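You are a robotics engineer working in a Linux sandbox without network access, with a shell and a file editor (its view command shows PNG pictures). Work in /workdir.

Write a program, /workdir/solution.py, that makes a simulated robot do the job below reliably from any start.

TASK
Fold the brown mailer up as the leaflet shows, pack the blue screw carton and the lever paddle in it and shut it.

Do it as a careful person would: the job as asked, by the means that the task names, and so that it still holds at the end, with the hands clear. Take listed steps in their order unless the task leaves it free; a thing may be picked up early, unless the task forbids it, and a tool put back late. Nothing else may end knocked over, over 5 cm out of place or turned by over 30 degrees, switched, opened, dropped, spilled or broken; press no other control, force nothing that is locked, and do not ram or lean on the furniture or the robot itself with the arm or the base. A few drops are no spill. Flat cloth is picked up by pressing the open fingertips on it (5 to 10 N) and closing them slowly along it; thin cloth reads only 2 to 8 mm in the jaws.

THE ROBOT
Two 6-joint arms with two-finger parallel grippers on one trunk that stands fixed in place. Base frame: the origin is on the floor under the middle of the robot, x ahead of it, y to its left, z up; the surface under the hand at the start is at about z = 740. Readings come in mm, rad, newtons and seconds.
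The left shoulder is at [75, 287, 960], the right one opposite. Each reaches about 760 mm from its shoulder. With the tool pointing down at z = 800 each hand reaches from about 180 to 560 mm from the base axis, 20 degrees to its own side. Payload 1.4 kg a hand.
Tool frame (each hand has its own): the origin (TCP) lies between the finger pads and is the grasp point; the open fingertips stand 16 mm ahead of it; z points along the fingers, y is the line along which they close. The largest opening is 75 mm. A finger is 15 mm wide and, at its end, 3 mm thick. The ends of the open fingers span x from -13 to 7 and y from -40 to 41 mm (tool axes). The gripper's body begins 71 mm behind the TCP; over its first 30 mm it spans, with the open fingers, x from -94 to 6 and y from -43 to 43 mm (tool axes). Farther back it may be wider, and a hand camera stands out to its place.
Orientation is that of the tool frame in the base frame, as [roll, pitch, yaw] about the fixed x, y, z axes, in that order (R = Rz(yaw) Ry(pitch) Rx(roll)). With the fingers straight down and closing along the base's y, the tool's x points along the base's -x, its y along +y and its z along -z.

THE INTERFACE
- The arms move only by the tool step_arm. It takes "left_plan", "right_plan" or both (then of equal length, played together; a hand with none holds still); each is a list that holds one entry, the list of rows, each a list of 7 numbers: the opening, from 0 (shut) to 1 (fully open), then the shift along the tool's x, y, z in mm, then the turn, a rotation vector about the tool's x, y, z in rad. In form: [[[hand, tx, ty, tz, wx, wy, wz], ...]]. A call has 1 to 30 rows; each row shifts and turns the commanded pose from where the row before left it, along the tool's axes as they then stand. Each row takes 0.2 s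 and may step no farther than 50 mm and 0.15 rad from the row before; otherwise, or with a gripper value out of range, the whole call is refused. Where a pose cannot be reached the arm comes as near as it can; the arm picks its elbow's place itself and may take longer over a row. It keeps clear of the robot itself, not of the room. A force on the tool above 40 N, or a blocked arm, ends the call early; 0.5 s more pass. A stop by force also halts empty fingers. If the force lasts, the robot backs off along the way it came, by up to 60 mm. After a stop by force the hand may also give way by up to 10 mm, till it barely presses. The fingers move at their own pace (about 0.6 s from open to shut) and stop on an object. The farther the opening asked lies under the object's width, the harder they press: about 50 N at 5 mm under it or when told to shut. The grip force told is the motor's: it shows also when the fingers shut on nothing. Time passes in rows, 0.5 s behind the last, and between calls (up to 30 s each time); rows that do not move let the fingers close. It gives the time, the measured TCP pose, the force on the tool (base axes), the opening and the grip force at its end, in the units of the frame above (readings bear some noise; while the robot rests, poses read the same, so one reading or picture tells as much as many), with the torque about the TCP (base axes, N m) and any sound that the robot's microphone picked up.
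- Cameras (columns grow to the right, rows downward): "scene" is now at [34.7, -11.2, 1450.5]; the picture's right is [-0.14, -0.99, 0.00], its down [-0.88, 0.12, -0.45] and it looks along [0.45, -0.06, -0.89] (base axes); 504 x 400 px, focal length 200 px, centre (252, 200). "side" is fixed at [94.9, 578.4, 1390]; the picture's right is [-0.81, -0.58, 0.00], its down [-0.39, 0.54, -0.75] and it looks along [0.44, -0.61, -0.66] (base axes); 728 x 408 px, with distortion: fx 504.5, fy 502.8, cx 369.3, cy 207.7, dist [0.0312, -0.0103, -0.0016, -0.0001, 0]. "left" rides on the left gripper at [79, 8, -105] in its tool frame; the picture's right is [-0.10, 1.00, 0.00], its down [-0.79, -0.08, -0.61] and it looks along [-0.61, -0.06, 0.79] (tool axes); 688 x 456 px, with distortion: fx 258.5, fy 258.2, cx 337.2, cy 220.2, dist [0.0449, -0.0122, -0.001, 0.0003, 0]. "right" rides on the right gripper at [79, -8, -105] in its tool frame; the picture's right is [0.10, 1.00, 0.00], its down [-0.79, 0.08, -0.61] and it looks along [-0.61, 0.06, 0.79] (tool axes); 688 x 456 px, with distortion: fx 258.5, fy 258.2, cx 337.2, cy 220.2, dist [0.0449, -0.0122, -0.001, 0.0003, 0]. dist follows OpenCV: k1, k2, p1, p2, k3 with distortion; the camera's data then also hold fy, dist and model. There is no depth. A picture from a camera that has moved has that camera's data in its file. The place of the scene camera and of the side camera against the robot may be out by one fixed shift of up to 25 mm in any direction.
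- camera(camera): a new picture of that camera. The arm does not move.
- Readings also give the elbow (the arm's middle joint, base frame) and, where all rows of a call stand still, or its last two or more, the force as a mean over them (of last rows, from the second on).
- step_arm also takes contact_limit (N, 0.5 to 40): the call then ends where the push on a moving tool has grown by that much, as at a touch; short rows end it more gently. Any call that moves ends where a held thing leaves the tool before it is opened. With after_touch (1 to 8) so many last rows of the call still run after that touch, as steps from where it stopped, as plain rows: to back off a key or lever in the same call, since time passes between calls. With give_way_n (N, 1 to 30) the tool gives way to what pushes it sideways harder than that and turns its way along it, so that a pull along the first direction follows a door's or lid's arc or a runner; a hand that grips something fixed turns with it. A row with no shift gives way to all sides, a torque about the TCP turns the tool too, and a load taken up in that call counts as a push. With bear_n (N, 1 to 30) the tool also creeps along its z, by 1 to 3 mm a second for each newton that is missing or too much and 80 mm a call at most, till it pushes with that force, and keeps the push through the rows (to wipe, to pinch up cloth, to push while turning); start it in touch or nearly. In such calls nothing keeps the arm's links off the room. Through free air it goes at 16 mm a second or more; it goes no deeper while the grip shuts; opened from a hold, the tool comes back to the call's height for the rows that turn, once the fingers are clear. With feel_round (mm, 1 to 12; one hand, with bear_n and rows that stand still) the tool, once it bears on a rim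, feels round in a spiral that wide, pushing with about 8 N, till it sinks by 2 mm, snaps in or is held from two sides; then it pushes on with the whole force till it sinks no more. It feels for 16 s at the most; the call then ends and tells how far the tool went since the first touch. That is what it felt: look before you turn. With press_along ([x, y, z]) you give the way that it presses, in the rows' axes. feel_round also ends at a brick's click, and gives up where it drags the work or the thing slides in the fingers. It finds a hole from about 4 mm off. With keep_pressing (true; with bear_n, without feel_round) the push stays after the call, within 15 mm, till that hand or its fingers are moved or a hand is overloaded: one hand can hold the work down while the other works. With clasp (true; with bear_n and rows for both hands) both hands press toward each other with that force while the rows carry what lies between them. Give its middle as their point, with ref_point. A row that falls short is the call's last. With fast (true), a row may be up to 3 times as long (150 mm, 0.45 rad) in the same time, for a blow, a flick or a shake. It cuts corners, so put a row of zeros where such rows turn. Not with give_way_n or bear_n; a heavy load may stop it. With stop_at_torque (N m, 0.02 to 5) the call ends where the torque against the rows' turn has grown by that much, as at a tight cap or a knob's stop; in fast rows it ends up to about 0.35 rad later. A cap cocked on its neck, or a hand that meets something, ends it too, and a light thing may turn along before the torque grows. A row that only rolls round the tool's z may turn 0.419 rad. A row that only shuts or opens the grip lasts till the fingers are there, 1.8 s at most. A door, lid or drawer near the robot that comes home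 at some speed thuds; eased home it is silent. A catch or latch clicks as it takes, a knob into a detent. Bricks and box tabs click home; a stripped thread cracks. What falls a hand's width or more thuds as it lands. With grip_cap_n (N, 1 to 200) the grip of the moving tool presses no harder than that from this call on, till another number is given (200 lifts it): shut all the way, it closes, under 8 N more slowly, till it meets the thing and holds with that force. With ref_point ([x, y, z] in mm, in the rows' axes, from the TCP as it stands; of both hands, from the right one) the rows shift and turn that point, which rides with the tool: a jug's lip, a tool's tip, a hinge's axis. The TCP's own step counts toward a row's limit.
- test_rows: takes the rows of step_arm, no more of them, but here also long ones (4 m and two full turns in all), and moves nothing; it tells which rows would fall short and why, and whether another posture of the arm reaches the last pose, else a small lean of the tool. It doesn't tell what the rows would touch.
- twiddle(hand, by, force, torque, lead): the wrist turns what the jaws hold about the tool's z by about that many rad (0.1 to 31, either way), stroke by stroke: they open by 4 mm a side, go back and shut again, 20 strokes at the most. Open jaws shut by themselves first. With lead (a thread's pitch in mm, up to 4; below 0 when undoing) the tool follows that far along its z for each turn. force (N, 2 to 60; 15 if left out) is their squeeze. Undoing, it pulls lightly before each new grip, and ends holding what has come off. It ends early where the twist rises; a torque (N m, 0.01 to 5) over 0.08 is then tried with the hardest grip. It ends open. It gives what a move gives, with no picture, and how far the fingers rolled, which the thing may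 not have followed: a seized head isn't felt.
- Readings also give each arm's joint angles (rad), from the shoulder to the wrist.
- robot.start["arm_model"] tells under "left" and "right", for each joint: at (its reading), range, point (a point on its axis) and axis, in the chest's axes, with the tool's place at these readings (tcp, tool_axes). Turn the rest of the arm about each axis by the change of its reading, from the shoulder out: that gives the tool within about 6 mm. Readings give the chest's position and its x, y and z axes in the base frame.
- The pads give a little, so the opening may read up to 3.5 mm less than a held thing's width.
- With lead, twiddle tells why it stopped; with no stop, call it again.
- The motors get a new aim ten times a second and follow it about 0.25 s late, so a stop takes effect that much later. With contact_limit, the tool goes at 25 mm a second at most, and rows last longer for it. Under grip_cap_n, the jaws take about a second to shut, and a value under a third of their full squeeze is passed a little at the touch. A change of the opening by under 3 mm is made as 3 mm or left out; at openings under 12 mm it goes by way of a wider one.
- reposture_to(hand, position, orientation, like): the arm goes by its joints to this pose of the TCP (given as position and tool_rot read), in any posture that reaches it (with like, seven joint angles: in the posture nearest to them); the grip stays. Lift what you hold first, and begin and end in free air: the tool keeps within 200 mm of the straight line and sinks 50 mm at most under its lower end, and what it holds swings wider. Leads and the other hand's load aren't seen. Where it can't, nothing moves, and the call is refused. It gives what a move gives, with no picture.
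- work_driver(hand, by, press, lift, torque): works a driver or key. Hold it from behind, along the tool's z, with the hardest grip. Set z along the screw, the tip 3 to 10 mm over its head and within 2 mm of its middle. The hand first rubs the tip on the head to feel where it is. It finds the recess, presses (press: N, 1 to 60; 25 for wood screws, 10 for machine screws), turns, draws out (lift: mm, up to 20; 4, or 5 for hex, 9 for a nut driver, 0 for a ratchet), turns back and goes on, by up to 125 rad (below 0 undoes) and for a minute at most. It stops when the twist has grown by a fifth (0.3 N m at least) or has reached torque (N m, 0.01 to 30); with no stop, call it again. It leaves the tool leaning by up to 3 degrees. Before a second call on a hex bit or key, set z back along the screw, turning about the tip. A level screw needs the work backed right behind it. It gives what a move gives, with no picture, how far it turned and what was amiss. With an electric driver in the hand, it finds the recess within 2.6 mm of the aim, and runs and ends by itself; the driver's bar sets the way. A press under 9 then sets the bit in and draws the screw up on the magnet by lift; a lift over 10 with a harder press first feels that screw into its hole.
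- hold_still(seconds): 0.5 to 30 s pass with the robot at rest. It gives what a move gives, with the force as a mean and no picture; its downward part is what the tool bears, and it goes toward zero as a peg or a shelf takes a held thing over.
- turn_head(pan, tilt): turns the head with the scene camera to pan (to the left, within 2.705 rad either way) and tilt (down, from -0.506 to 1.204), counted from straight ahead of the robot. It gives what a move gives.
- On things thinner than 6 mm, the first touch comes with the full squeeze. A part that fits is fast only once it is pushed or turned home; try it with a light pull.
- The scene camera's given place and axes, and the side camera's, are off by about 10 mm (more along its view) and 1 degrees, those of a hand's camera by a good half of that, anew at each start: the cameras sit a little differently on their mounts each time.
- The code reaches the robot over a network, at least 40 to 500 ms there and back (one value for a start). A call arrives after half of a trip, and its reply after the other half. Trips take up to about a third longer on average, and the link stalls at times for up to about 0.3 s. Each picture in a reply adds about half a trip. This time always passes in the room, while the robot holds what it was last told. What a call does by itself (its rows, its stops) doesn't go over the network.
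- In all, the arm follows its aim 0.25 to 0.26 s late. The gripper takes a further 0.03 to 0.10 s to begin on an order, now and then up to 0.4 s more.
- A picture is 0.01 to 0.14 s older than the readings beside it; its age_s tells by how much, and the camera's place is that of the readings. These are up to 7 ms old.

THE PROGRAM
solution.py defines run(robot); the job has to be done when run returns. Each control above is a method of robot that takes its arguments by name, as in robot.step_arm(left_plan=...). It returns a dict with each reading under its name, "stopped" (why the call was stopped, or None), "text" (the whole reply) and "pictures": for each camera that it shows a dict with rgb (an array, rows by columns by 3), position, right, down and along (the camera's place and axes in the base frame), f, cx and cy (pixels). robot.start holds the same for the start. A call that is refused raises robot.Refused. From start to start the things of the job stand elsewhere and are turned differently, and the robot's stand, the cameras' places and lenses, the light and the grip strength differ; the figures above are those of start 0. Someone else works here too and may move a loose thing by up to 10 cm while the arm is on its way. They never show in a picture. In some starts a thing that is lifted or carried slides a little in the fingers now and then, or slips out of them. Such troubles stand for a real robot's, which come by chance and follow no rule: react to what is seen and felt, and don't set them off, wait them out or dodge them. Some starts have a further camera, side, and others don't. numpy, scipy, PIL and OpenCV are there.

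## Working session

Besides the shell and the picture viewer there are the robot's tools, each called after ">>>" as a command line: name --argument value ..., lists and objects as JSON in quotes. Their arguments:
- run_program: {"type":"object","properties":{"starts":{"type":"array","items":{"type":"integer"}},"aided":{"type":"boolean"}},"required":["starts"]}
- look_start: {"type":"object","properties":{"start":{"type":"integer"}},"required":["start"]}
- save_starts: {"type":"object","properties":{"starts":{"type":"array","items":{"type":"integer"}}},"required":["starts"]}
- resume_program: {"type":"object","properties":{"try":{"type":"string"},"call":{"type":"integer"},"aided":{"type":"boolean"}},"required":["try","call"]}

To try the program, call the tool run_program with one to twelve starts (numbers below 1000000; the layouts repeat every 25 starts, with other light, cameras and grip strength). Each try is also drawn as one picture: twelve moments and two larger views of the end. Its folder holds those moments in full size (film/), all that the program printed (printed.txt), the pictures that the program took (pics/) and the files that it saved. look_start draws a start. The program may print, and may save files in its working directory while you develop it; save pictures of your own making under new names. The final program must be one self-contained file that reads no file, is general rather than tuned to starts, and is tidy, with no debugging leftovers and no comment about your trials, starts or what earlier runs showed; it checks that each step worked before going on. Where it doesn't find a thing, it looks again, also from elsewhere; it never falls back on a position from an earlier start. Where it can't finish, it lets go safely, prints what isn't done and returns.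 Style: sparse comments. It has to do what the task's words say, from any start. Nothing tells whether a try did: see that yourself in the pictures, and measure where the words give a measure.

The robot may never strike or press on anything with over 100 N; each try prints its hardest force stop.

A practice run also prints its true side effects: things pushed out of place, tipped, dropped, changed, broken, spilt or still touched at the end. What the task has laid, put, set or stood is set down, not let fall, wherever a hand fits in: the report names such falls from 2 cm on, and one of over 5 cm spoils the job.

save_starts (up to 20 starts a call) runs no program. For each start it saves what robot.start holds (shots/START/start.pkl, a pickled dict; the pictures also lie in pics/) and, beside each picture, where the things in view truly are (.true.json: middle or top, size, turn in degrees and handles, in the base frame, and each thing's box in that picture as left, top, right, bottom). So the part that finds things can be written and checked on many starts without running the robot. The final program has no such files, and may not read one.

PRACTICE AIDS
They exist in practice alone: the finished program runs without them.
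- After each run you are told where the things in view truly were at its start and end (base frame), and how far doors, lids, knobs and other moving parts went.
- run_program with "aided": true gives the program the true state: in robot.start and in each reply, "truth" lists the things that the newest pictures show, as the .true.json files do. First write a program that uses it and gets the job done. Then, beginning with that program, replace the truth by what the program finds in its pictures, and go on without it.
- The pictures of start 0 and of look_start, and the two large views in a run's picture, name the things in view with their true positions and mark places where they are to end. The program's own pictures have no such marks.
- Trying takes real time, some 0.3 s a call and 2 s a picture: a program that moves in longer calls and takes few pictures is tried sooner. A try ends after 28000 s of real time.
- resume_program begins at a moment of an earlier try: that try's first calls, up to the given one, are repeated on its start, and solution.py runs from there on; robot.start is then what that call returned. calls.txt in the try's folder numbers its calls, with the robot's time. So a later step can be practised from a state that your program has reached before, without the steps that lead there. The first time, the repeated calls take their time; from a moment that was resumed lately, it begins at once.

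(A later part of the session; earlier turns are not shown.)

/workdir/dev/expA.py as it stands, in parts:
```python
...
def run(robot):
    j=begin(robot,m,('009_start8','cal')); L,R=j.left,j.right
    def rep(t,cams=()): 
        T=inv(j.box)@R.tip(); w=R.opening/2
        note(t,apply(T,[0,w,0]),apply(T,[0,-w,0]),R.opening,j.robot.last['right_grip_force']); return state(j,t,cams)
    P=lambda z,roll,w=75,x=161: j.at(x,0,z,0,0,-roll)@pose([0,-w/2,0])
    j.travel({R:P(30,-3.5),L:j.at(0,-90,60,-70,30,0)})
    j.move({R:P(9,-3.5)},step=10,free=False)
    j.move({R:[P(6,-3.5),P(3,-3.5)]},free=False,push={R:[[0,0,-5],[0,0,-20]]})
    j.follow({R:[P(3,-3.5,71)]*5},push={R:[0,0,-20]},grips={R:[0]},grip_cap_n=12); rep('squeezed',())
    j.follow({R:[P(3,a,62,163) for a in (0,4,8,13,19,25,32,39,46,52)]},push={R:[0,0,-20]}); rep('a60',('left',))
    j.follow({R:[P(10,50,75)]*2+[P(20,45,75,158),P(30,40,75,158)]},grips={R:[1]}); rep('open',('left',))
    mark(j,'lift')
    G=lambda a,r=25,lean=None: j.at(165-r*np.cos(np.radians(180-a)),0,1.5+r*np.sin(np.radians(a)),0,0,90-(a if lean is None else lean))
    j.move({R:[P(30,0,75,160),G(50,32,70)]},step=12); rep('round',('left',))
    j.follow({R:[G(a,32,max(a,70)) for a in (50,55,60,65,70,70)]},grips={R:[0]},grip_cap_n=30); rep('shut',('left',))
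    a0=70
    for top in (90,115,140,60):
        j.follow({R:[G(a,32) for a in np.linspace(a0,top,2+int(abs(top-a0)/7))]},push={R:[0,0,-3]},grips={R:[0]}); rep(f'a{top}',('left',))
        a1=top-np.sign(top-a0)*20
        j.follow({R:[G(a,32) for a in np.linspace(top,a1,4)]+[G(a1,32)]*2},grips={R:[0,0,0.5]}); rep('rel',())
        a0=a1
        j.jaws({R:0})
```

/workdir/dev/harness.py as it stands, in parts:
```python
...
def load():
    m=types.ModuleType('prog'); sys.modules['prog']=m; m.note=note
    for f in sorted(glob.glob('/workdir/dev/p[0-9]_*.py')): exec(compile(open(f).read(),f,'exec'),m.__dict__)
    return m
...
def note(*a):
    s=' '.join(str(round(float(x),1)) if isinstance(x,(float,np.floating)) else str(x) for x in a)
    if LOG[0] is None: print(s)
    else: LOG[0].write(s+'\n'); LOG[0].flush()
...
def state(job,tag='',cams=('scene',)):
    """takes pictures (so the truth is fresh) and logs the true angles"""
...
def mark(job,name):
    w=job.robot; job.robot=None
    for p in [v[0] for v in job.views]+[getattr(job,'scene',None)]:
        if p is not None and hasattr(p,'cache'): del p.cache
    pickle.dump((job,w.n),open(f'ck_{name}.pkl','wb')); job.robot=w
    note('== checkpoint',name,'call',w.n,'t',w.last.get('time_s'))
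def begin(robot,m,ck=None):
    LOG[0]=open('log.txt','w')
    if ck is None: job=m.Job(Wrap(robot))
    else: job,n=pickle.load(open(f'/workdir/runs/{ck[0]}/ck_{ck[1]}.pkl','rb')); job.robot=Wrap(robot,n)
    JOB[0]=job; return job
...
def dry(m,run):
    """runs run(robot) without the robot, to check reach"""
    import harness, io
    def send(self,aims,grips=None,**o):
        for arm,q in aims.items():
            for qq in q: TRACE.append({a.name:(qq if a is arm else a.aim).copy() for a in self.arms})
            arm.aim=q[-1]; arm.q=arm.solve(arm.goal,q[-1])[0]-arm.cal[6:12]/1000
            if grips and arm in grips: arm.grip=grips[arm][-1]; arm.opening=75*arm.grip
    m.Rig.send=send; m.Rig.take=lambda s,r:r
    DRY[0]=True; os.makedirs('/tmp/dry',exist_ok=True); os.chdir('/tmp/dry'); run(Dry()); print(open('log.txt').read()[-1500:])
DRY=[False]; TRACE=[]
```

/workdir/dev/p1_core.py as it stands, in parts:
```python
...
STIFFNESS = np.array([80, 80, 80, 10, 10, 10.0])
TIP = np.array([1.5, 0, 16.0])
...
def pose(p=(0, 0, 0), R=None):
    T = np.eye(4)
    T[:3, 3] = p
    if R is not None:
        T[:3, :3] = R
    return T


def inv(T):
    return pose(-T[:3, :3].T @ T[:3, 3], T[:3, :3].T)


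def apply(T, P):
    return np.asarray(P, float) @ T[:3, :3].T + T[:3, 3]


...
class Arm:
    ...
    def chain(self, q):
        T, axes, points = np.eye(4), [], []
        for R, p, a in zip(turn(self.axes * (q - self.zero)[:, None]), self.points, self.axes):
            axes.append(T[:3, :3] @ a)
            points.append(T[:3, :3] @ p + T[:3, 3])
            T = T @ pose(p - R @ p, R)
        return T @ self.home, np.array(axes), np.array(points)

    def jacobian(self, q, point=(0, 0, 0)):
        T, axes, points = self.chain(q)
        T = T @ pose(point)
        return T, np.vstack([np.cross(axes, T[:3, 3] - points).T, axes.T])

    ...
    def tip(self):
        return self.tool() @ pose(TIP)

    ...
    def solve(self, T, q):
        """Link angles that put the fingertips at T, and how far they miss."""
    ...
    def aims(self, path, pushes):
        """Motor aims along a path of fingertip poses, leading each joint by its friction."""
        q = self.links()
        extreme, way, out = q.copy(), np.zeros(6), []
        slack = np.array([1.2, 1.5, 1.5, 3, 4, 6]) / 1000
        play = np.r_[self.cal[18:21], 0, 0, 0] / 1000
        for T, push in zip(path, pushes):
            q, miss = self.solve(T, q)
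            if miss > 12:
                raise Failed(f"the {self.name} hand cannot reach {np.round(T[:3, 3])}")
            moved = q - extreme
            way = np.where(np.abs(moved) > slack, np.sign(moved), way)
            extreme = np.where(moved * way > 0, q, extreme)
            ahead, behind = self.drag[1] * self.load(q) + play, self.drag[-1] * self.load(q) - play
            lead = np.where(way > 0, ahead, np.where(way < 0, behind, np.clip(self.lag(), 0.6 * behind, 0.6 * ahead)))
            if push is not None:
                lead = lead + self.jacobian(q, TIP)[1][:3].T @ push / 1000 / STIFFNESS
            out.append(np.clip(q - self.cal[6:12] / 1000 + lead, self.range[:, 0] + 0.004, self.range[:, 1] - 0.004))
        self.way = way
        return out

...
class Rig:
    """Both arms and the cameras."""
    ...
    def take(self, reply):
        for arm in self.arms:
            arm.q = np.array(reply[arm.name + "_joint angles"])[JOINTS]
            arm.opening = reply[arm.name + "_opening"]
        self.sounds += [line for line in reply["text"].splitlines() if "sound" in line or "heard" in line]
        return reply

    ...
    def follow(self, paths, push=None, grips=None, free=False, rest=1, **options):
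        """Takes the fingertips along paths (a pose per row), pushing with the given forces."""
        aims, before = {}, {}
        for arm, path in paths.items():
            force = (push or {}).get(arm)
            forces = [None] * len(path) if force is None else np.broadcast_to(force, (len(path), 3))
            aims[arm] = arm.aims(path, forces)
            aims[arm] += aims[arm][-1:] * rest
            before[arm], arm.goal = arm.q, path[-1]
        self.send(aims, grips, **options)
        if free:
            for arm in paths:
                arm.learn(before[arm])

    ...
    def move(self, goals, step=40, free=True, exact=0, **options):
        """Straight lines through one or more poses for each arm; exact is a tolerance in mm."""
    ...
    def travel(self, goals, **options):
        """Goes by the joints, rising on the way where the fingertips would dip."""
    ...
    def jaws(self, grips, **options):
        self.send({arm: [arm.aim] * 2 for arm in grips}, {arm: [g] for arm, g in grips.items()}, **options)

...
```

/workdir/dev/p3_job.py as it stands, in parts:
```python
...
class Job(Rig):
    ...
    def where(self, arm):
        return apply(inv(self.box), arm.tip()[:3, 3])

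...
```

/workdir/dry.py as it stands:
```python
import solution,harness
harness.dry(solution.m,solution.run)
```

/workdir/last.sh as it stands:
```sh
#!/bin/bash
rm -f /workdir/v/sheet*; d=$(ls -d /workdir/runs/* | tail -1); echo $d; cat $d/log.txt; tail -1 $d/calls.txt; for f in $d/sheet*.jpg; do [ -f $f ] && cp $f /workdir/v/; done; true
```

```bash
cd /workdir
cat > dev/coll.py <<'EOF'
"""dev only: rough sphere model of the arms"""
import numpy as np
S=np.array([[3,1.5,1.5,11,5,1],[3,-4,3,-4,8,1],[3,-8,5,-22,12,1],[3,-28,5,-25,9,1],[3,-5,12,-50,13,1],[3,-45,10,-48,15,1],[3,-80,12,-52,14,1],
 [3,-10,26,-85,17,0],[3,-78,26,-85,17,0],[3,-44,22,-85,20,0],[3,-44,0,-115,28,0],[3,-44,0,-145,28,0],[3,84,0,-112,15,0],[3,45,0,-114,8,0],[3,15,0,-114,8,0],
 [2,5,0,-1,34,0],[1,70,3,9,31,0],[1,67,0,-31,31,0],[0,1,19,6,34,0],[0,0,10,-61,24,0],[0,0,0,-131,24,0],[0,0,16,-235,42,0]],float)
LK=S[:,0].astype(int)
def unit(v): return v/np.linalg.norm(v)
def frames(a,q):
    T,ax,pt=a.chain(q); c=T[:3,:3]@[-44,0,-166]+T[:3,3]; x=ax[4]*np.sign(ax[4]@(pt[4]-c))
    def F(o,z,x):
        z=unit(z); x=unit(x-z*(x@z)); M=np.eye(4); M[:3,:3]=np.array([x,np.cross(z,x),z]).T; M[:3,3]=o; return M
    u=np.cross(x,ax[3])
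    return np.array([F(pt[3],pt[3]-pt[2],np.cross(ax[3],pt[3]-pt[2])),F(c,u*np.sign(u@(c-pt[3])),x),F(c,T[:3,2],x),T])
def balls(a,q,g):
    F=frames(a,q)[LK]; out=[]
    for s in (1,-1):
        p=S[:,1:4]*[1,s,1]+s*g*37.5*S[:,5:6]*[0,1,0]; out.append(np.einsum('sij,sj->si',F[:,:3,:3],p)+F[:,:3,3])
    return np.concatenate(out),np.r_[S[:,4],S[:,4]]
def clear(L,qL,gL,R,qR,gR):
    (a,r),(b,_)=balls(L,qL,gL),balls(R,qR,gR)
    p=np.r_[a,b]; d=np.stack([p[:,0]-170,np.abs(p[:,2]-850)-35],-1)
    return (np.linalg.norm(a[:,None]-b[None],axis=-1)-r[:,None]-r).min(),(np.linalg.norm(np.maximum(d,0),axis=-1)-np.r_[r,r]).min()
EOF
python - <<'EOF'
s=open('/workdir/dev/harness.py').read()
a=s.index("    def send(self,aims,grips=None,**o):"); b=s.index("    m.Rig.send=send")
s=s[:a]+'''    import coll
    def send(self,aims,grips=None,**o):
        worst=[]
        for i in range(max(map(len,aims.values()))):
            for arm,q in aims.items():
                arm.aim=q[min(i,len(q)-1)]
                if grips and arm in grips: arm.grip=grips[arm][min(i,len(grips[arm])-1)]; arm.opening=75*arm.grip
            L,R=self.arms; worst.append(coll.clear(L,L.aim,L.grip,R,R.aim,R.grip))
        w=np.min(worst,0); ROWS[0]+=len(worst)+4
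        if w.min()<15: note('  !! clearance arms/platform',w,[f'{f.name}:{f.lineno}' for f in traceback.extract_stack() if 'p3' in f.filename or 'solution' in f.filename])
        for arm,q in aims.items(): arm.q=arm.solve(arm.goal,q[-1])[0]-arm.cal[6:12]/1000
'''+s[b:]
s=s.replace("DRY=[False];","DRY=[False]; ROWS=[0];").replace("print(open('log.txt').read()[-1500:])","print(open('log.txt').read()[-4000:],'robot s',ROWS[0]*0.2)")
open('/workdir/dev/harness.py','w').write(s)
s=open('/workdir/dev/p1_core.py').read()
s=s.replace("lead = lead + self.jacobian(q, TIP)[1][:3].T @ push / 1000 / STIFFNESS","lead = lead + self.jacobian(q, TIP)[1][:len(push)].T @ push / 1000 / STIFFNESS")
s=s.replace("np.broadcast_to(force, (len(path), 3))","np.broadcast_to(force, (len(path), np.shape(force)[-1]))")
open('/workdir/dev/p1_core.py','w').write(s)
EOF
cat > solution.py <<'EOF'
import sys; sys.path.insert(0,'/workdir/dev')
from harness import *
m=load(); globals().update({k:v for k,v in m.__dict__.items() if k[0]!='_'})
@guard
def run(robot):
    j=begin(robot,m,('009_start8','cal')); L,R=j.left,j.right
    def rep(t,cams=()): 
        T=inv(j.box)@R.tip(); w=R.opening/2
        note(t,apply(T,[0,w,0]),apply(T,[0,-w,0]),R.opening,j.robot.last['right_grip_force']); return state(j,t,cams)
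    P=lambda z,roll,w=75,x=159: j.at(x,0,z,0,0,-roll)@pose([0,-w/2,0])
    def W(T,f,d): F=np.array([0,0,-f]); return np.r_[F,np.cross(T[:3,1]*d,F)]
    j.travel({R:P(30,-3)})
    j.move({R:P(9,-3)},step=10,free=False)
    path=[P(6,-3),P(3,-3),P(3,-3)]; j.follow({R:path},push={R:[W(T,f,25) for T,f in zip(path,(4,14,24))]}); rep('down')
    j.follow({R:[P(3,-3,w) for w in (73,71,69,68,68)]},push={R:W(T:=P(3,-3),24,25)},grips={R:[0]},grip_cap_n=10); rep('squeezed',())
    path=[P(3,a,64,161) for a in (0,4,8,13,19,25,32,39,46,52)]
    j.follow({R:path},push={R:[W(T,20,32) for T in path]}); rep('a52',('side',))
    j.follow({R:[P(10,50,75)]*2+[P(20,45,75,158),P(30,40,75,158)]},grips={R:[1]}); rep('open',('right',))
    mark(j,'lift')
    G=lambda a,r=25,lean=None: j.at(165-r*np.cos(np.radians(180-a)),0,1.5+r*np.sin(np.radians(a)),0,0,90-(a if lean is None else lean))
    j.move({R:[P(30,0,75,160),G(50,32,70)]},step=12); rep('round',('right',))
    j.follow({R:[G(a,32,max(a,70)) for a in (50,55,60,65,70,70)]},grips={R:[0]},grip_cap_n=30); rep('shut',('right',))
    a0=70
    for top in (90,115,140,60):
        j.follow({R:[G(a,32) for a in np.linspace(a0,top,2+int(abs(top-a0)/7))]},push={R:[0,0,-3]},grips={R:[0]}); rep(f'a{top}',('right',))
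        a1=top-np.sign(top-a0)*20
        j.follow({R:[G(a,32) for a in np.linspace(top,a1,4)]+[G(a1,32)]*2},grips={R:[0,0,0.5]}); rep('rel',())
        a0=a1
        j.jaws({R:0})
EOF
python dry.py | grep -v '^[ar]'
```

```text
down [160.1   0.8   3.7] [235.    0.6  -0.2] 75.0 0
squeezed [194.    0.7   2. ] [194.    0.7   2. ] 0 0
open [156.9  -0.2  29.5] [214.4  -0.   77.7] 75 0
== checkpoint lift call 41 t None
shut [177.1   0.1  31.1] [177.1   0.1  31.1] 0 0
== checkpoint end call 41 t None
 robot s 41.400000000000006
```

>>> resume_program --try "runs/009_start8" --call 41 --aided true

```text
start 8: the program ran to its end; ended at 129 s after 28 calls; force stops 0; side effects: none; picture: runs/022_start8/film.png
truly, at the start (base frame, mm): brown mailer middle [426.0, -13.0, 741.0], turned -79.0 degrees; blue screw carton middle [332.0, 430.0, 750.0], turned -137.0 degrees; brown mailer inside top [430.0, -12.0, 743.0], turned -79.0 degrees; lever paddle middle [528.0, -310.0, 748.0], turned -148.0 degrees; brown mailer left inner wall middle [388.0, 180.0, 741.0], turned to 0.0 degrees (shut 90.0, open 0.0); brown mailer right front ear middle [361.0, -143.0, 741.0], turned to -0.0 degrees (shut 90.0, open 0.0); brown mailer left wall top middle [395.0, 146.0, 741.0], turned to 0.0 degrees (shut 90.0, open 0.0); brown mailer left outer wall middle [402.0, 111.0, 741.0], turned to -0.0 degrees (shut 90.0, open 0.0); brown mailer front wall middle [339.0, -30.0, 741.0], turned to 0.0 degrees (shut 90.0, open 0.0); brown mailer left front ear middle [318.0, 83.0, 741.0], turned to -0.0 degrees (shut 90.0, open 0.0); brown mailer right outer wall middle [450.0, -137.0, 741.0], turned to -0.0 degrees (shut 90.0, open 0.0); brown mailer right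 wall top middle [456.0, -172.0, 741.0], turned to 0.0 degrees (shut 90.0, open 0.0); brown mailer left back ear middle [490.0, 116.0, 741.0], turned to 0.0 degrees (shut 90.0, open 0.0); brown mailer right inner wall middle [463.0, -207.0, 741.0], turned to 0.0 degrees (shut 90.0, open 0.0); brown mailer right back ear middle [534.0, -109.0, 741.0], turned to 0.0 degrees (shut 90.0, open 0.0); brown mailer back wall middle [513.0, 4.0, 741.0], turned to -0.0 degrees (shut 90.0, open 0.0)
truly, at the end (base frame, mm): brown mailer middle [410.0, 42.0, 742.0], turned -83.0 degrees; blue screw carton middle [332.0, 430.0, 750.0], turned -137.0 degrees; brown mailer inside top [414.0, 42.0, 743.0], turned -83.0 degrees; lever paddle middle [569.0, -268.0, 748.0], turned -148.0 degrees; brown mailer right inner wall middle [434.0, -153.0, 751.0], turned to 18.1 degrees (shut 90.0, open 0.0); brown mailer right wall top middle [430.0, -119.0, 742.0], turned to -1.4 degrees (shut 90.0, open 0.0); brown mailer right outer wall middle [426.0, -83.0, 742.0], turned to -0.1 degrees (shut 90.0, open 0.0); brown mailer right back ear middle [511.0, -62.0, 742.0], turned to 0.0 degrees (shut 90.0, open 0.0); brown mailer right front ear middle [337.0, -83.0, 742.0], turned to 0.0 degrees (shut 90.0, open 0.0); brown mailer right lid wing middle [599.0, -42.0, 742.0], turned to 0.0 degrees (shut 90.0, open 0.0); brown mailer back wall middle [499.0, 52.0, 742.0], turned to -0.0 degrees (shut 90.0, open 0.0); brown mailer front wall middle [322.0, 31.0, 742.0], turned to 0.0 degrees (shut 90.0, open 0.0); brown mailer lid middle [586.0, 63.0, 742.0], turned to 0.0 degrees (shut 90.0, open 0.0); brown mailer left inner wall middle [387.0, 237.0, 742.0], turned to 0.1 degrees (shut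 90.0, open 0.0); brown mailer left wall top middle [391.0, 202.0, 742.0], turned to 0.1 degrees (shut 90.0, open 0.0); brown mailer tuck flap middle [669.0, 73.0, 742.0], turned to 0.0 degrees (shut 90.0, open 0.0)
truly, parts that move: brown mailer left inner wall turns from 90 (shut) to 0 (open) degrees: 0 at the start, 0 to 0.1 on the way, 0.1 at the end; brown mailer right front ear turns from 90 (shut) to 0 (open) degrees: -0 at the start, -0 to -0 on the way, 0 at the end; brown mailer left wall top turns from 90 (shut) to 0 (open) degrees: 0 at the start, 0 to 0.1 on the way, 0.1 at the end; brown mailer left outer wall turns from 90 (shut) to 0 (open) degrees: -0 at the start, -0 to 0.1 on the way, 0.1 at the end; brown mailer front wall turns from 90 (shut) to 0 (open) degrees: 0 at the start, 0 to 0 on the way, 0 at the end; brown mailer left front ear turns from 90 (shut) to 0 (open) degrees: -0 at the start, -0 to -0 on the way, 0 at the end; brown mailer right outer wall turns from 90 (shut) to 0 (open) degrees: -0 at the start, -1.4 to 0.8 on the way, -0.1 at the end; brown mailer right wall top turns from 90 (shut) to 0 (open) degrees: 0 at the start, -3.7 to 1.2 on the way, -1.4 at the end
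```

```bash
cd /workdir; ./last.sh
```

```text
/workdir/runs/022_start8
down [160.6   0.5  -3. ] [235.3   0.3  -5.1] 74.7 0.1
#44 down | box [426.0, -13.0, 741.0] -79.0 0 | 
squeezed [164.    0.7  -0.3] [230.    0.7  -2.6] 66.0 9.8
#45 squeezed | box [426.0, -16.0, 742.0] -79.0 0 | 
a52 [163.8   2.6   1.1] [200.2   2.3  47. ] 58.6 9.5
#47 a52 | box [425.0, -15.0, 742.0] -79.0 0 | Rinner=54
open [161.    1.3  30.8] [218.1   1.1  78.9] 74.6 0.0
#49 open | box [425.0, -14.0, 742.0] -79.0 0 | Rinner=24
== checkpoint lift call 49 t 89.6
round [154.6   3.2  42.4] [224.8   3.3  17.3] 74.6 0.0
#51 round | box [425.0, -14.0, 742.0] -79.0 0 | Rinner=24
shut [163.1  -3.3  35.1] [191.   -3.7  24.7] 29.8 0.0
#53 shut | box [423.0, 18.0, 742.0] -81.0 0 | Rinner=25
a90 [161.9  -2.3  24.9] [161.9  -2.3  24.9] 0.0 42.3
#55 a90 | box [415.0, 51.0, 742.0] -81.0 0 | Rinner=23
rel [161.4   0.   41.2] [197.1  -0.   28.1] 38.0 0.0
#56 rel | box [415.0, 51.0, 742.0] -81.0 0 | Rinner=23
a115 [144.9   1.2  23.5] [145.6   1.2  23.8] 0.7 0.0
#59 a115 | box [416.0, 52.0, 742.0] -81.0 0 | Rinner=22
rel [148.9  -0.5  28.3] [186.4  -0.7  31.5] 37.7 0.0
#60 rel | box [416.0, 52.0, 742.0] -81.0 0 | Rinner=22
a140 [134.6   0.1  10.4] [134.6   0.1  10.4] 0.0 37.8
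#63 a140 | box [415.0, 52.0, 743.0] -81.0 0 | Rinner=12 Rwall top=-4
rel [133.6  -1.5  17.3] [166.6  -1.6  36.3] 38.0 0.0
#64 rel | box [412.0, 44.0, 742.0] -82.0 0 | Rinner=18
a60 [188.    1.9  21.7] [188.    1.9  21.7] 0.0 0.2
#67 a60 | box [410.0, 42.0, 742.0] -83.0 0 | Rinner=18
rel [149.2  -1.9  34. ] [186.7  -1.9  27.6] 38.0 0.0
#68 rel | box [410.0, 42.0, 742.0] -83.0 0 | Rinner=18
== checkpoint end call 69 t 128.6
real s 116.9 {'step_arm': array([ 20., 103.,  53.]), 'camera': array([ 8., 13.,  0.])}
69 128.6 s step_arm
```

View /workdir/v/sheet0.jpg

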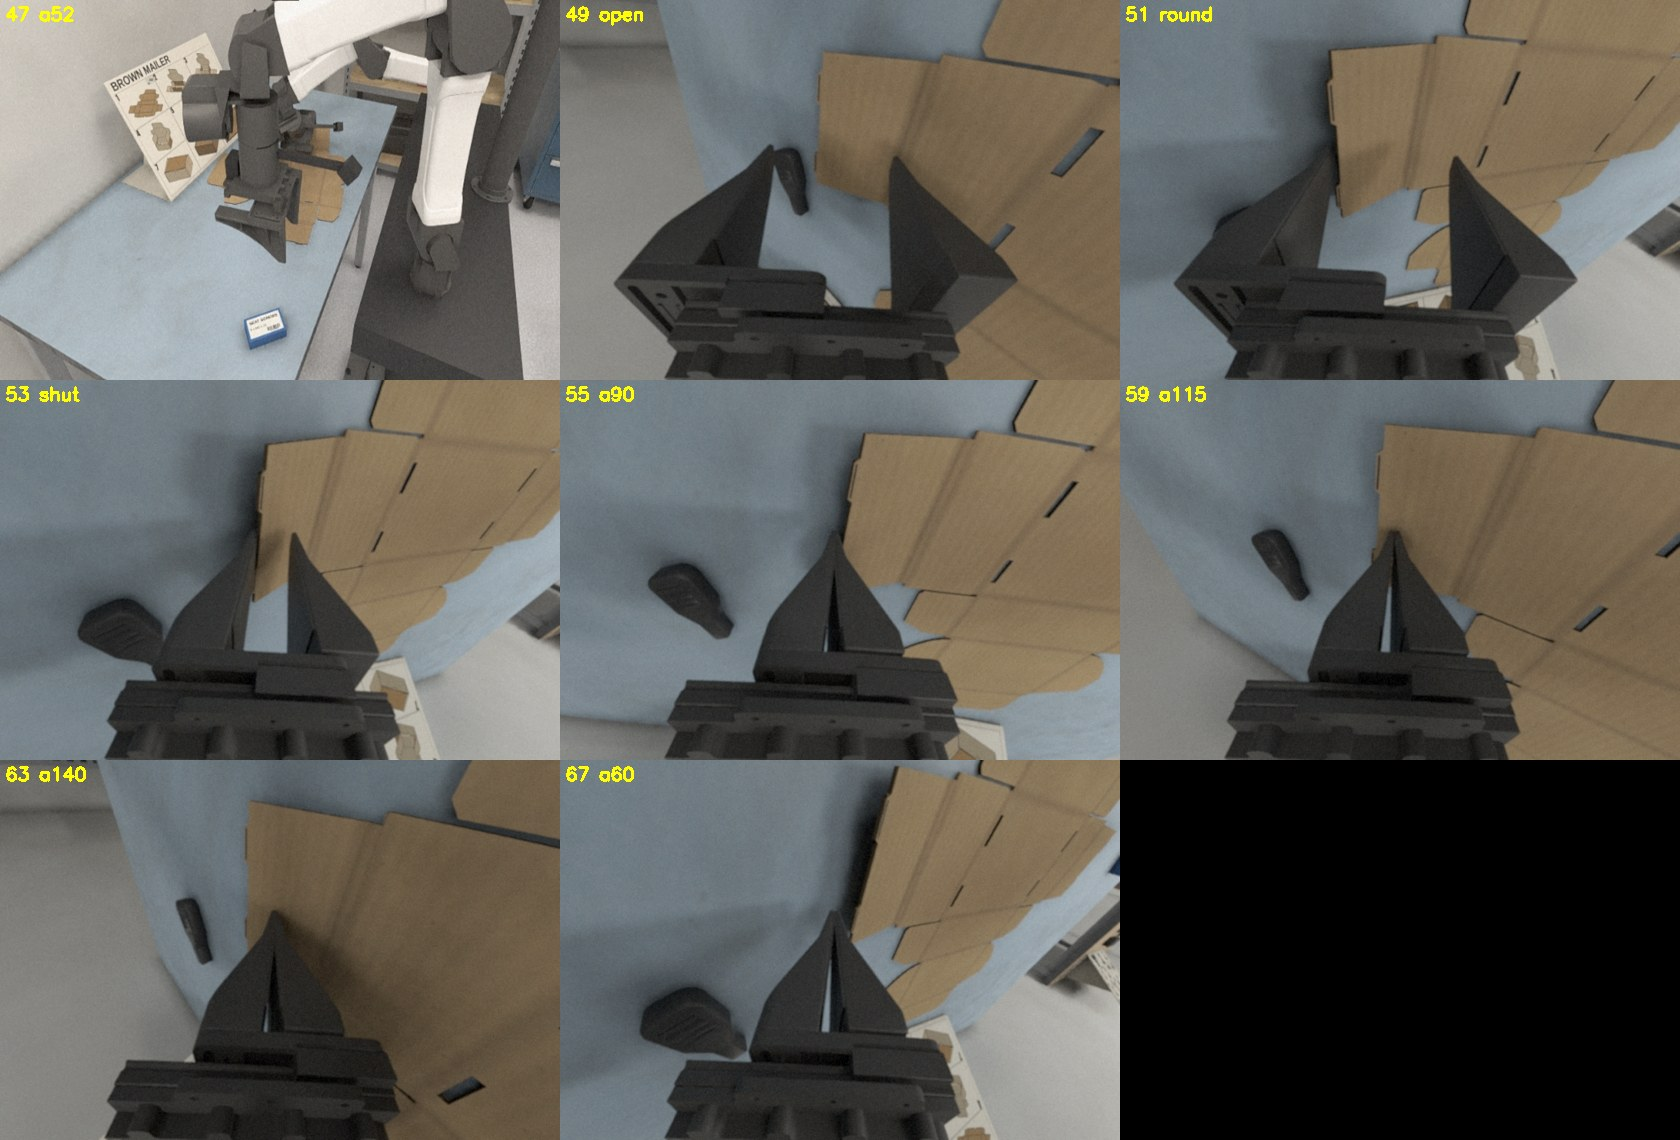

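```bash
cd /workdir
cat > solution.py <<'EOF'
import sys; sys.path.insert(0,'/workdir/dev')
from harness import *
m=load(); globals().update({k:v for k,v in m.__dict__.items() if k[0]!='_'})
@guard
def run(robot):
    j=begin(robot,m,('022_start8','lift')); L,R=j.left,j.right
    def rep(t,cams=()): 
        T=inv(j.box)@R.tip(); w=R.opening/2
        note(t,apply(T,[0,w,0]),apply(T,[0,-w,0]),R.opening,j.robot.last['right_grip_force']); return state(j,t,cams)
    P=lambda z,roll,w=75,x=160: j.at(x,0,z,0,0,-roll)@pose([0,-w/2,0])
    def W(T,f,d): F=np.array([0,0,-f]); return np.r_[F,np.cross(T[:3,1]*d,F)]
    for n,(ws,hold) in enumerate((([68,62,60,58,57]+[56]*7,0),([65,50,40,30,20]+[10]*7,0),([65,50,35,20,10]+[4]*7,6))):
        j.move({R:[P(35,0),P(9,0)]},step=15,free=False,grips={R:[1]})
        path=[P(6,0),P(3,0)]+[P(3,0,w) for w in ws[:5]]
        j.follow({R:path},push={R:[W(T,f,w/2) for T,f,w in zip(path,(4,14,20,20,20,20,20),[75,75]+ws)]},grips={R:[1,1,0]},grip_cap_n=10); rep('squeezed',('right',))
        w=R.opening
        path=[P(3,a,w,161) for a in (4,10,17,24,31,38,45,50)]
        j.follow({R:path},push={R:[W(T,16,w/2) for T in path]}); rep('rolled',('right',))
        if hold: j.take(j.robot.hold_still(seconds=hold)); rep('held')
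        j.follow({R:[P(3,a,w,161) for a in (43,36,29,22,15,8)]+[P(12,0,75,150),P(30,0,75,150)]},grips={R:[0,0,0.5,1]}); rep('open',('right',))
        mark(j,f'stroke{n}')
    j.take(j.robot.hold_still(seconds=5)); rep('wait')
EOF
python dry.py | grep -v '^[ar]'
```

```text
squeezed [189.5   0.7   3.7] [189.5   0.7   3.7] 0 0
open [149.   -0.8  29.2] [224.   -0.6  29.3] 75 0
== checkpoint stroke0 call 49 t None
squeezed [171.    0.8   3.7] [171.    0.8   3.7] 0 0
open [149.   -0.8  29.2] [224.   -0.6  29.3] 75 0
== checkpoint stroke1 call 49 t None
squeezed [166.    0.8   3.7] [166.    0.8   3.7] 0 0
held [162.    0.4   3.6] [162.    0.4   3.6] 0 0
open [149.   -0.8  29.2] [224.   -0.6  29.3] 75 0
== checkpoint stroke2 call 50 t None
wait [149.   -0.8  29.2] [224.   -0.6  29.3] 75 0
== checkpoint end call 51 t None
 robot s 28.6
```

>>> resume_program --try "runs/022_start8" --call 49 --aided true

```text
start 8: the program ran to its end; ended at 139 s after 23 calls; force stops 0; side effects: none; picture: runs/023_start8/film.png
truly, at the start (base frame, mm): brown mailer middle [426.0, -13.0, 741.0], turned -79.0 degrees; blue screw carton middle [332.0, 430.0, 750.0], turned -137.0 degrees; brown mailer inside top [430.0, -12.0, 743.0], turned -79.0 degrees; lever paddle middle [528.0, -310.0, 748.0], turned -148.0 degrees; brown mailer left inner wall middle [388.0, 180.0, 741.0], turned to 0.0 degrees (shut 90.0, open 0.0); brown mailer right front ear middle [361.0, -143.0, 741.0], turned to -0.0 degrees (shut 90.0, open 0.0); brown mailer left wall top middle [395.0, 146.0, 741.0], turned to 0.0 degrees (shut 90.0, open 0.0); brown mailer left outer wall middle [402.0, 111.0, 741.0], turned to -0.0 degrees (shut 90.0, open 0.0); brown mailer front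 wall middle [339.0, -30.0, 741.0], turned to 0.0 degrees (shut 90.0, open 0.0); brown mailer left front ear middle [318.0, 83.0, 741.0], turned to -0.0 degrees (shut 90.0, open 0.0); brown mailer right outer wall middle [450.0, -137.0, 741.0], turned to -0.0 degrees (shut 90.0, open 0.0); brown mailer right wall top middle [456.0, -172.0, 741.0], turned to 0.0 degrees (shut 90.0, open 0.0); brown mailer left back ear middle [490.0, 116.0, 741.0], turned to 0.0 degrees (shut 90.0, open 0.0); brown mailer right inner wall middle [463.0, -207.0, 741.0], turned to 0.0 degrees (shut 90.0, open 0.0); brown mailer right back ear middle [534.0, -109.0, 741.0], turned to 0.0 degrees (shut 90.0, open 0.0); brown mailer back wall middle [513.0, 4.0, 741.0], turned to -0.0 degrees (shut 90.0, open 0.0)
truly, at the end (base frame, mm): brown mailer middle [421.0, -29.0, 742.0], turned -81.0 degrees; blue screw carton middle [332.0, 430.0, 750.0], turned -137.0 degrees; brown mailer inside top [425.0, -29.0, 743.0], turned -81.0 degrees; lever paddle middle [569.0, -268.0, 748.0], turned -148.0 degrees; brown mailer right inner wall middle [448.0, -192.0, 775.0], turned to 81.1 degrees (shut 90.0, open 0.0); brown mailer right wall top middle [447.0, -189.0, 742.0], turned to 9.9 degrees (shut 90.0, open 0.0); brown mailer right outer wall middle [441.0, -154.0, 742.0], turned to -0.0 degrees (shut 90.0, open 0.0); brown mailer right back ear middle [526.0, -129.0, 742.0], turned to 0.0 degrees (shut 90.0, open 0.0); brown mailer right front ear middle [353.0, -157.0, 742.0], turned to 0.0 degrees (shut 90.0, open 0.0); brown mailer right lid wing middle [613.0, -106.0, 742.0], turned to 0.0 degrees (shut 90.0, open 0.0); brown mailer back wall middle [509.0, -15.0, 742.0], turned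 to -0.0 degrees (shut 90.0, open 0.0); brown mailer front wall middle [334.0, -43.0, 742.0], turned to 0.0 degrees (shut 90.0, open 0.0); brown mailer lid middle [595.0, -1.0, 742.0], turned to 0.0 degrees (shut 90.0, open 0.0); brown mailer left back ear middle [489.0, 98.0, 742.0], turned to 0.2 degrees (shut 90.0, open 0.0); brown mailer tuck flap middle [678.0, 13.0, 741.0], turned to 0.0 degrees (shut 90.0, open 0.0); brown mailer left outer wall middle [401.0, 95.0, 742.0], turned to 0.1 degrees (shut 90.0, open 0.0)
truly, parts that move: brown mailer left inner wall turns from 90 (shut) to 0 (open) degrees: 0 at the start, 0 to 0 on the way, 0 at the end; brown mailer right front ear turns from 90 (shut) to 0 (open) degrees: -0 at the start, -0 to -0 on the way, 0 at the end; brown mailer left wall top turns from 90 (shut) to 0 (open) degrees: 0 at the start, 0 to 0 on the way, 0 at the end; brown mailer left outer wall turns from 90 (shut) to 0 (open) degrees: -0 at the start, -0 to 0.3 on the way, 0.1 at the end; brown mailer front wall turns from 90 (shut) to 0 (open) degrees: 0 at the start, 0 to 0 on the way, 0 at the end; brown mailer left front ear turns from 90 (shut) to 0 (open) degrees: -0 at the start, -0 to 0.2 on the way, 0.2 at the end; brown mailer right outer wall turns from 90 (shut) to 0 (open) degrees: -0 at the start, -0.3 to -0 on the way, -0 at the end; brown mailer right wall top turns from 90 (shut) to 0 (open) degrees: 0 at the start, -0.3 to 24.9 on the way, 9.9 at the end
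```

```bash
cd /workdir; ./last.sh
```

```text
/workdir/runs/023_start8
squeezed [165.6  -4.6  -0.3] [214.1  -5.1  -0.3] 48.5 1.2
#52 squeezed | box [425.0, -16.0, 742.0] -79.0 0 | Rinner=46
rolled [166.5  -1.8   3.2] [168.1  -1.8   4.9] 2.3 54.6
#54 rolled | box [424.0, -21.0, 742.0] -77.0 0 | Rinner=111 Rwall top=25
open [152.7   2.4  31.1] [227.7   1.9  31.1] 75.0 0.1
#56 open | box [425.0, -27.0, 742.0] -79.0 0 | Rinner=59 Rwall top=10
== checkpoint stroke0 call 56 t 102.2
squeezed [159.1  -0.5  -0.9] [202.2  -0.8  -0.1] 43.1 0.0
#59 squeezed | box [425.0, -28.0, 741.0] -79.0 0 | Rinner=62 Rwall top=10
rolled [168.2   1.2   1.9] [169.7   1.1   3.5] 2.2 41.1
#61 rolled | box [425.0, -24.0, 742.0] -79.0 0 | Rinner=131 Rwall top=7
open [151.    1.4  30.8] [225.7   1.3  30.9] 74.7 0.0
#63 open | box [423.0, -30.0, 742.0] -80.0 0 | Rinner=70 Rwall top=10
== checkpoint stroke1 call 63 t 113.8
squeezed [158.5   0.9  -0.3] [200.6   0.5   1. ] 42.1 0.2
#66 squeezed | box [424.0, -31.0, 741.0] -80.0 0 | Rinner=70 Rwall top=10
rolled [169.2   2.    4.7] [170.9   2.    6.7] 2.6 16.2
#68 rolled | box [423.0, -31.0, 742.0] -80.0 0 | Rinner=136 Rwall top=4
held [169.2   2.4   4.7] [171.1   2.3   6.8] 2.8 14.0
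#69 held | box [423.0, -31.0, 742.0] -80.0 0 | Rinner=137 Rwall top=4
open [155.3   2.5  31.1] [230.1   2.1  31.2] 74.8 0.1
#71 open | box [421.0, -29.0, 742.0] -81.0 0 | Rinner=81 Rwall top=10
== checkpoint stroke2 call 71 t 132.2
wait [154.9   3.3  32.9] [229.7   2.9  32.8] 74.8 0.0
#72 wait | box [421.0, -29.0, 742.0] -81.0 0 | Rinner=81 Rwall top=10
== checkpoint end call 72 t 138.6
real s 160.7 {'step_arm': array([ 12., 113.,  35.]), 'camera': array([ 9., 19.,  0.]), 'hold_still': array([ 2., 28., 14.])}
72 138.6 s hold_still
```

View /workdir/v/sheet0.jpg

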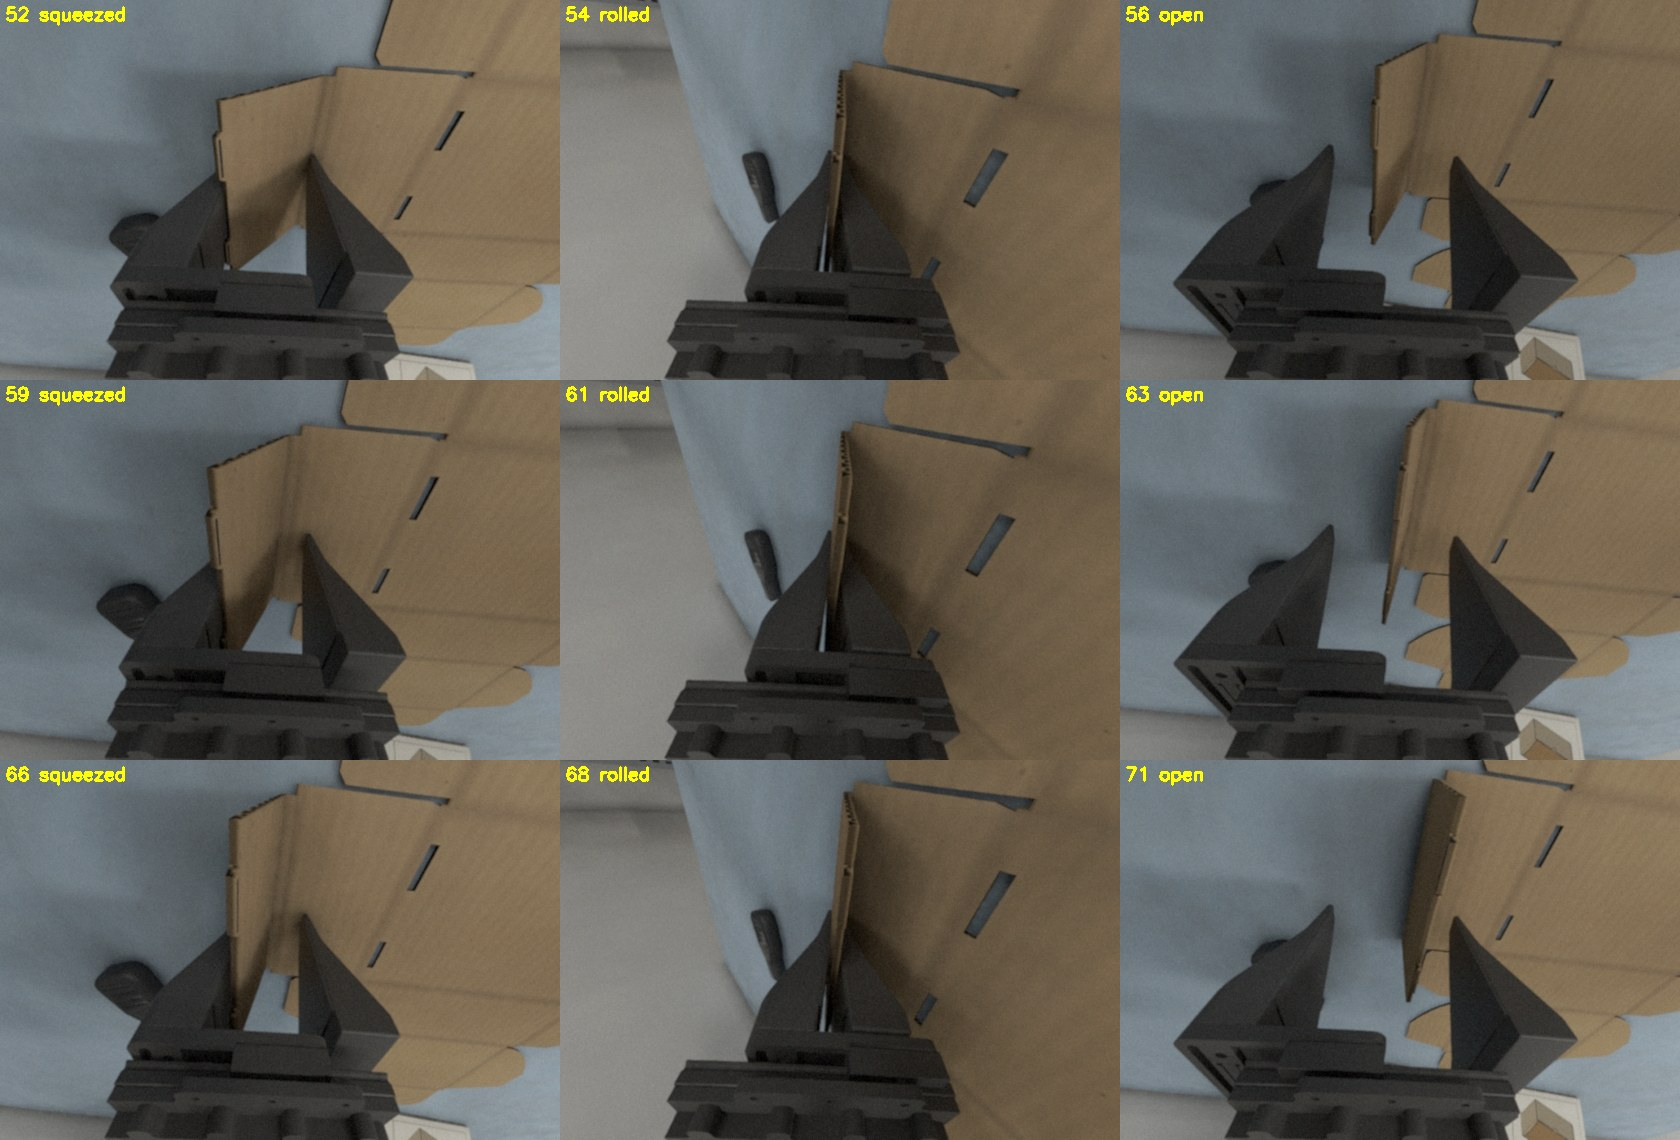

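```bash
cd /workdir
cat > solution.py <<'EOF'
import sys; sys.path.insert(0,'/workdir/dev')
from harness import *
m=load(); globals().update({k:v for k,v in m.__dict__.items() if k[0]!='_'})
@guard
def run(robot):
    j=begin(robot,m,('023_start8','stroke0')); L,R=j.left,j.right
    def rep(t,cams=()): 
        note(t,j.where(R),R.opening,j.robot.last['right_grip_force'],j.robot.last['right_wrist_torque']); return state(j,t,cams)
    G=lambda a,r=12: j.at(177-r*np.cos(np.radians(180-a)),0,2.5+r*np.sin(np.radians(a)),0,0,90-a)
    j.move({R:[G(75,25),G(75)]},step=10,free=False)
    j.follow({R:[G(75)]*5},grips={R:[0]},grip_cap_n=30); rep('shut')
    a0=75
    for top,hold in ((115,0),(115,8),(115,25),(40,0),(40,8)):
        j.follow({R:[G(a) for a in np.linspace(a0,top,2+int(abs(top-a0)/7))]},push={R:[0,0,-5]},grips={R:[0]}); rep(f'a{top}')
        if hold: j.take(j.robot.hold_still(seconds=hold)); rep('held')
        j.follow({R:[G(a) for a in np.linspace(top,75,6)]+[G(75)]*2},grips={R:[0,0,0,0.3,0.8]}); rep('rel',())
        a0=75
        j.follow({R:[G(75)]*4},grips={R:[0]})
EOF
python dry.py | grep -v '^[ar]'
```

```text
shut [181.2   0.7  14.8] 0 0 0
held [173.    0.2  13.9] 0 0 0
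held [173.    0.2  13.9] 0 0 0
held [185.1  -0.   10.7] 0 0 0
== checkpoint end call 59 t None
 robot s 38.0
```

>>> resume_program --try "runs/023_start8" --call 56 --aided true

```text
start 8: the program ran to its end; ended at 187 s after 20 calls; force stops 0; side effects: spares right inner is still touched; picture: runs/024_start8/film.png
truly, at the start (base frame, mm): brown mailer middle [426.0, -13.0, 741.0], turned -79.0 degrees; blue screw carton middle [332.0, 430.0, 750.0], turned -137.0 degrees; brown mailer inside top [430.0, -12.0, 743.0], turned -79.0 degrees; lever paddle middle [528.0, -310.0, 748.0], turned -148.0 degrees; brown mailer left inner wall middle [388.0, 180.0, 741.0], turned to 0.0 degrees (shut 90.0, open 0.0); brown mailer right front ear middle [361.0, -143.0, 741.0], turned to -0.0 degrees (shut 90.0, open 0.0); brown mailer left wall top middle [395.0, 146.0, 741.0], turned to 0.0 degrees (shut 90.0, open 0.0); brown mailer left outer wall middle [402.0, 111.0, 741.0], turned to -0.0 degrees (shut 90.0, open 0.0); brown mailer front wall middle [339.0, -30.0, 741.0], turned to 0.0 degrees (shut 90.0, open 0.0); brown mailer left front ear middle [318.0, 83.0, 741.0], turned to -0.0 degrees (shut 90.0, open 0.0); brown mailer right outer wall middle [450.0, -137.0, 741.0], turned to -0.0 degrees (shut 90.0, open 0.0); brown mailer right wall top middle [456.0, -172.0, 741.0], turned to 0.0 degrees (shut 90.0, open 0.0); brown mailer left back ear middle [490.0, 116.0, 741.0], turned to 0.0 degrees (shut 90.0, open 0.0); brown mailer right inner wall middle [463.0, -207.0, 741.0], turned to 0.0 degrees (shut 90.0, open 0.0); brown mailer right back ear middle [534.0, -109.0, 741.0], turned to 0.0 degrees (shut 90.0, open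 0.0); brown mailer back wall middle [513.0, 4.0, 741.0], turned to -0.0 degrees (shut 90.0, open 0.0)
truly, at the end (base frame, mm): brown mailer middle [401.0, -30.0, 742.0], turned -78.0 degrees; blue screw carton middle [332.0, 430.0, 750.0], turned -137.0 degrees; brown mailer inside top [405.0, -29.0, 743.0], turned -78.0 degrees; lever paddle middle [569.0, -268.0, 748.0], turned -148.0 degrees; brown mailer right inner wall middle [438.0, -205.0, 771.0], turned to 54.9 degrees (shut 90.0, open 0.0); brown mailer right wall top middle [434.0, -188.0, 742.0], turned to 8.9 degrees (shut 90.0, open 0.0); brown mailer right outer wall middle [427.0, -153.0, 742.0], turned to 0.1 degrees (shut 90.0, open 0.0); brown mailer right back ear middle [510.0, -125.0, 742.0], turned to 0.0 degrees (shut 90.0, open 0.0); brown mailer right front ear middle [339.0, -161.0, 742.0], turned to 0.0 degrees (shut 90.0, open 0.0); brown mailer right lid wing middle [596.0, -98.0, 742.0], turned to 0.0 degrees (shut 90.0, open 0.0); brown mailer back wall middle [488.0, -12.0, 742.0], turned to -0.0 degrees (shut 90.0, open 0.0); brown mailer front wall middle [314.0, -48.0, 742.0], turned to 0.4 degrees (shut 90.0, open 0.0); brown mailer lid middle [574.0, 6.0, 742.0], turned to 0.2 degrees (shut 90.0, open 0.0); brown mailer tuck flap middle [656.0, 23.0, 742.0], turned to -0.0 degrees (shut 90.0, open 0.0); brown mailer left back ear middle [463.0, 101.0, 742.0], turned to 0.5 degrees (shut 90.0, open 0.0); brown mailer left outer wall middle [375.0, 93.0, 742.0], turned to 0.4 degrees (shut 90.0, open 0.0)
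truly, parts that move: brown mailer left inner wall turns from 90 (shut) to 0 (open) degrees: 0 at the start, 0 to 0 on the way, 0 at the end; brown mailer right front ear turns from 90 (shut) to 0 (open) degrees: -0 at the start, -0 to -0 on the way, 0 at the end; brown mailer left wall top turns from 90 (shut) to 0 (open) degrees: 0 at the start, 0 to 0 on the way, 0 at the end; brown mailer left outer wall turns from 90 (shut) to 0 (open) degrees: -0 at the start, -0 to 0.5 on the way, 0.4 at the end; brown mailer front wall turns from 90 (shut) to 0 (open) degrees: 0 at the start, 0 to 0.5 on the way, 0.4 at the end; brown mailer left front ear turns from 90 (shut) to 0 (open) degrees: -0 at the start, -0 to 0.4 on the way, 0.4 at the end; brown mailer right outer wall turns from 90 (shut) to 0 (open) degrees: -0 at the start, -1.6 to 0.8 on the way, 0.1 at the end; brown mailer right wall top turns from 90 (shut) to 0 (open) degrees: 0 at the start, -0.3 to 24.9 on the way, 8.9 at the end
```

```bash
cd /workdir; ./last.sh
```

```text
/workdir/runs/024_start8
shut [179.9   2.1  16.1] 31.2 0.0 [0.01, -0.13, -0.05]
#58 shut | box [425.0, -27.0, 742.0] -79.0 0 | Rinner=59 Rwall top=10
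a115 [167.8  -0.4   6.1] 2.3 30.1 [0.13, 0.12, 0.1]
#59 a115 | box [425.0, -18.0, 742.0] -78.0 0 | Rinner=99 Rwall top=14
rel [184.1  -1.2  12.7] 60.3 0.1 [-0.12, 0.15, -0.08]
#60 rel | box [423.0, -28.0, 742.0] -79.0 0 | Rinner=59 Rwall top=10
a115 [168.    1.7  12.9] 2.3 28.5 [0.14, 0.04, 0.08]
#62 a115 | box [421.0, -23.0, 742.0] -79.0 0 | Rinner=102 Rwall top=12
held [168.7   1.3  12.9] 2.3 29.1 [0.2, -0.07, 0.12]
#63 held | box [421.0, -23.0, 742.0] -79.0 0 | Rinner=102 Rwall top=12
rel [185.7  -1.6  14. ] 59.5 0.0 [-0.13, 0.08, -0.07]
#64 rel | box [421.0, -34.0, 742.0] -79.0 0 | Rinner=59 Rwall top=10
a115 [172.5   4.7  14. ] 2.4 28.6 [0.09, 0.09, 0.16]
#66 a115 | box [417.0, -29.0, 742.0] -79.0 0 | Rinner=104 Rwall top=11
held [172.    5.4  14.3] 2.4 28.9 [0.16, -0.08, 0.15]
#67 held | box [417.0, -29.0, 742.0] -79.0 0 | Rinner=104 Rwall top=11
rel [184.9  -1.8  14.2] 60.4 0.0 [-0.12, 0.12, -0.09]
#68 rel | box [413.0, -30.0, 742.0] -80.0 0 | Rinner=59 Rwall top=10
a40 [189.7   3.4  10.6] 2.4 28.7 [-0.06, 0.15, -0.1]
#70 a40 | box [410.0, -31.0, 742.0] -79.0 0 | Rinner=40 Router=-2
rel [179.3  -0.2  11.5] 60.3 0.0 [0.07, 0.14, 0.06]
#71 rel | box [404.0, -29.0, 742.0] -78.0 0 | Rinner=45 Rwall top=6
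a40 [190.4   0.4   6.9] 2.4 28.9 [-0.15, 0.23, -0.03]
#73 a40 | box [413.0, -38.0, 742.0] -79.0 0 | Rinner=42
held [191.3   1.    7.1] 2.4 27.9 [-0.14, 0.15, -0.1]
#74 held | box [413.0, -38.0, 742.0] -79.0 0 | Rinner=42
rel [177.1  -1.6  13. ] 60.3 0.1 [0.09, 0.14, 0.08]
#75 rel | box [401.0, -33.0, 742.0] -78.0 0 | Rinner=46 Rwall top=6
== checkpoint end call 76 t 186.9
real s 292.3 {'step_arm': array([ 17., 135.,  41.]), 'hold_still': array([  3., 157.,  44.])}
76 186.9 s step_arm
```

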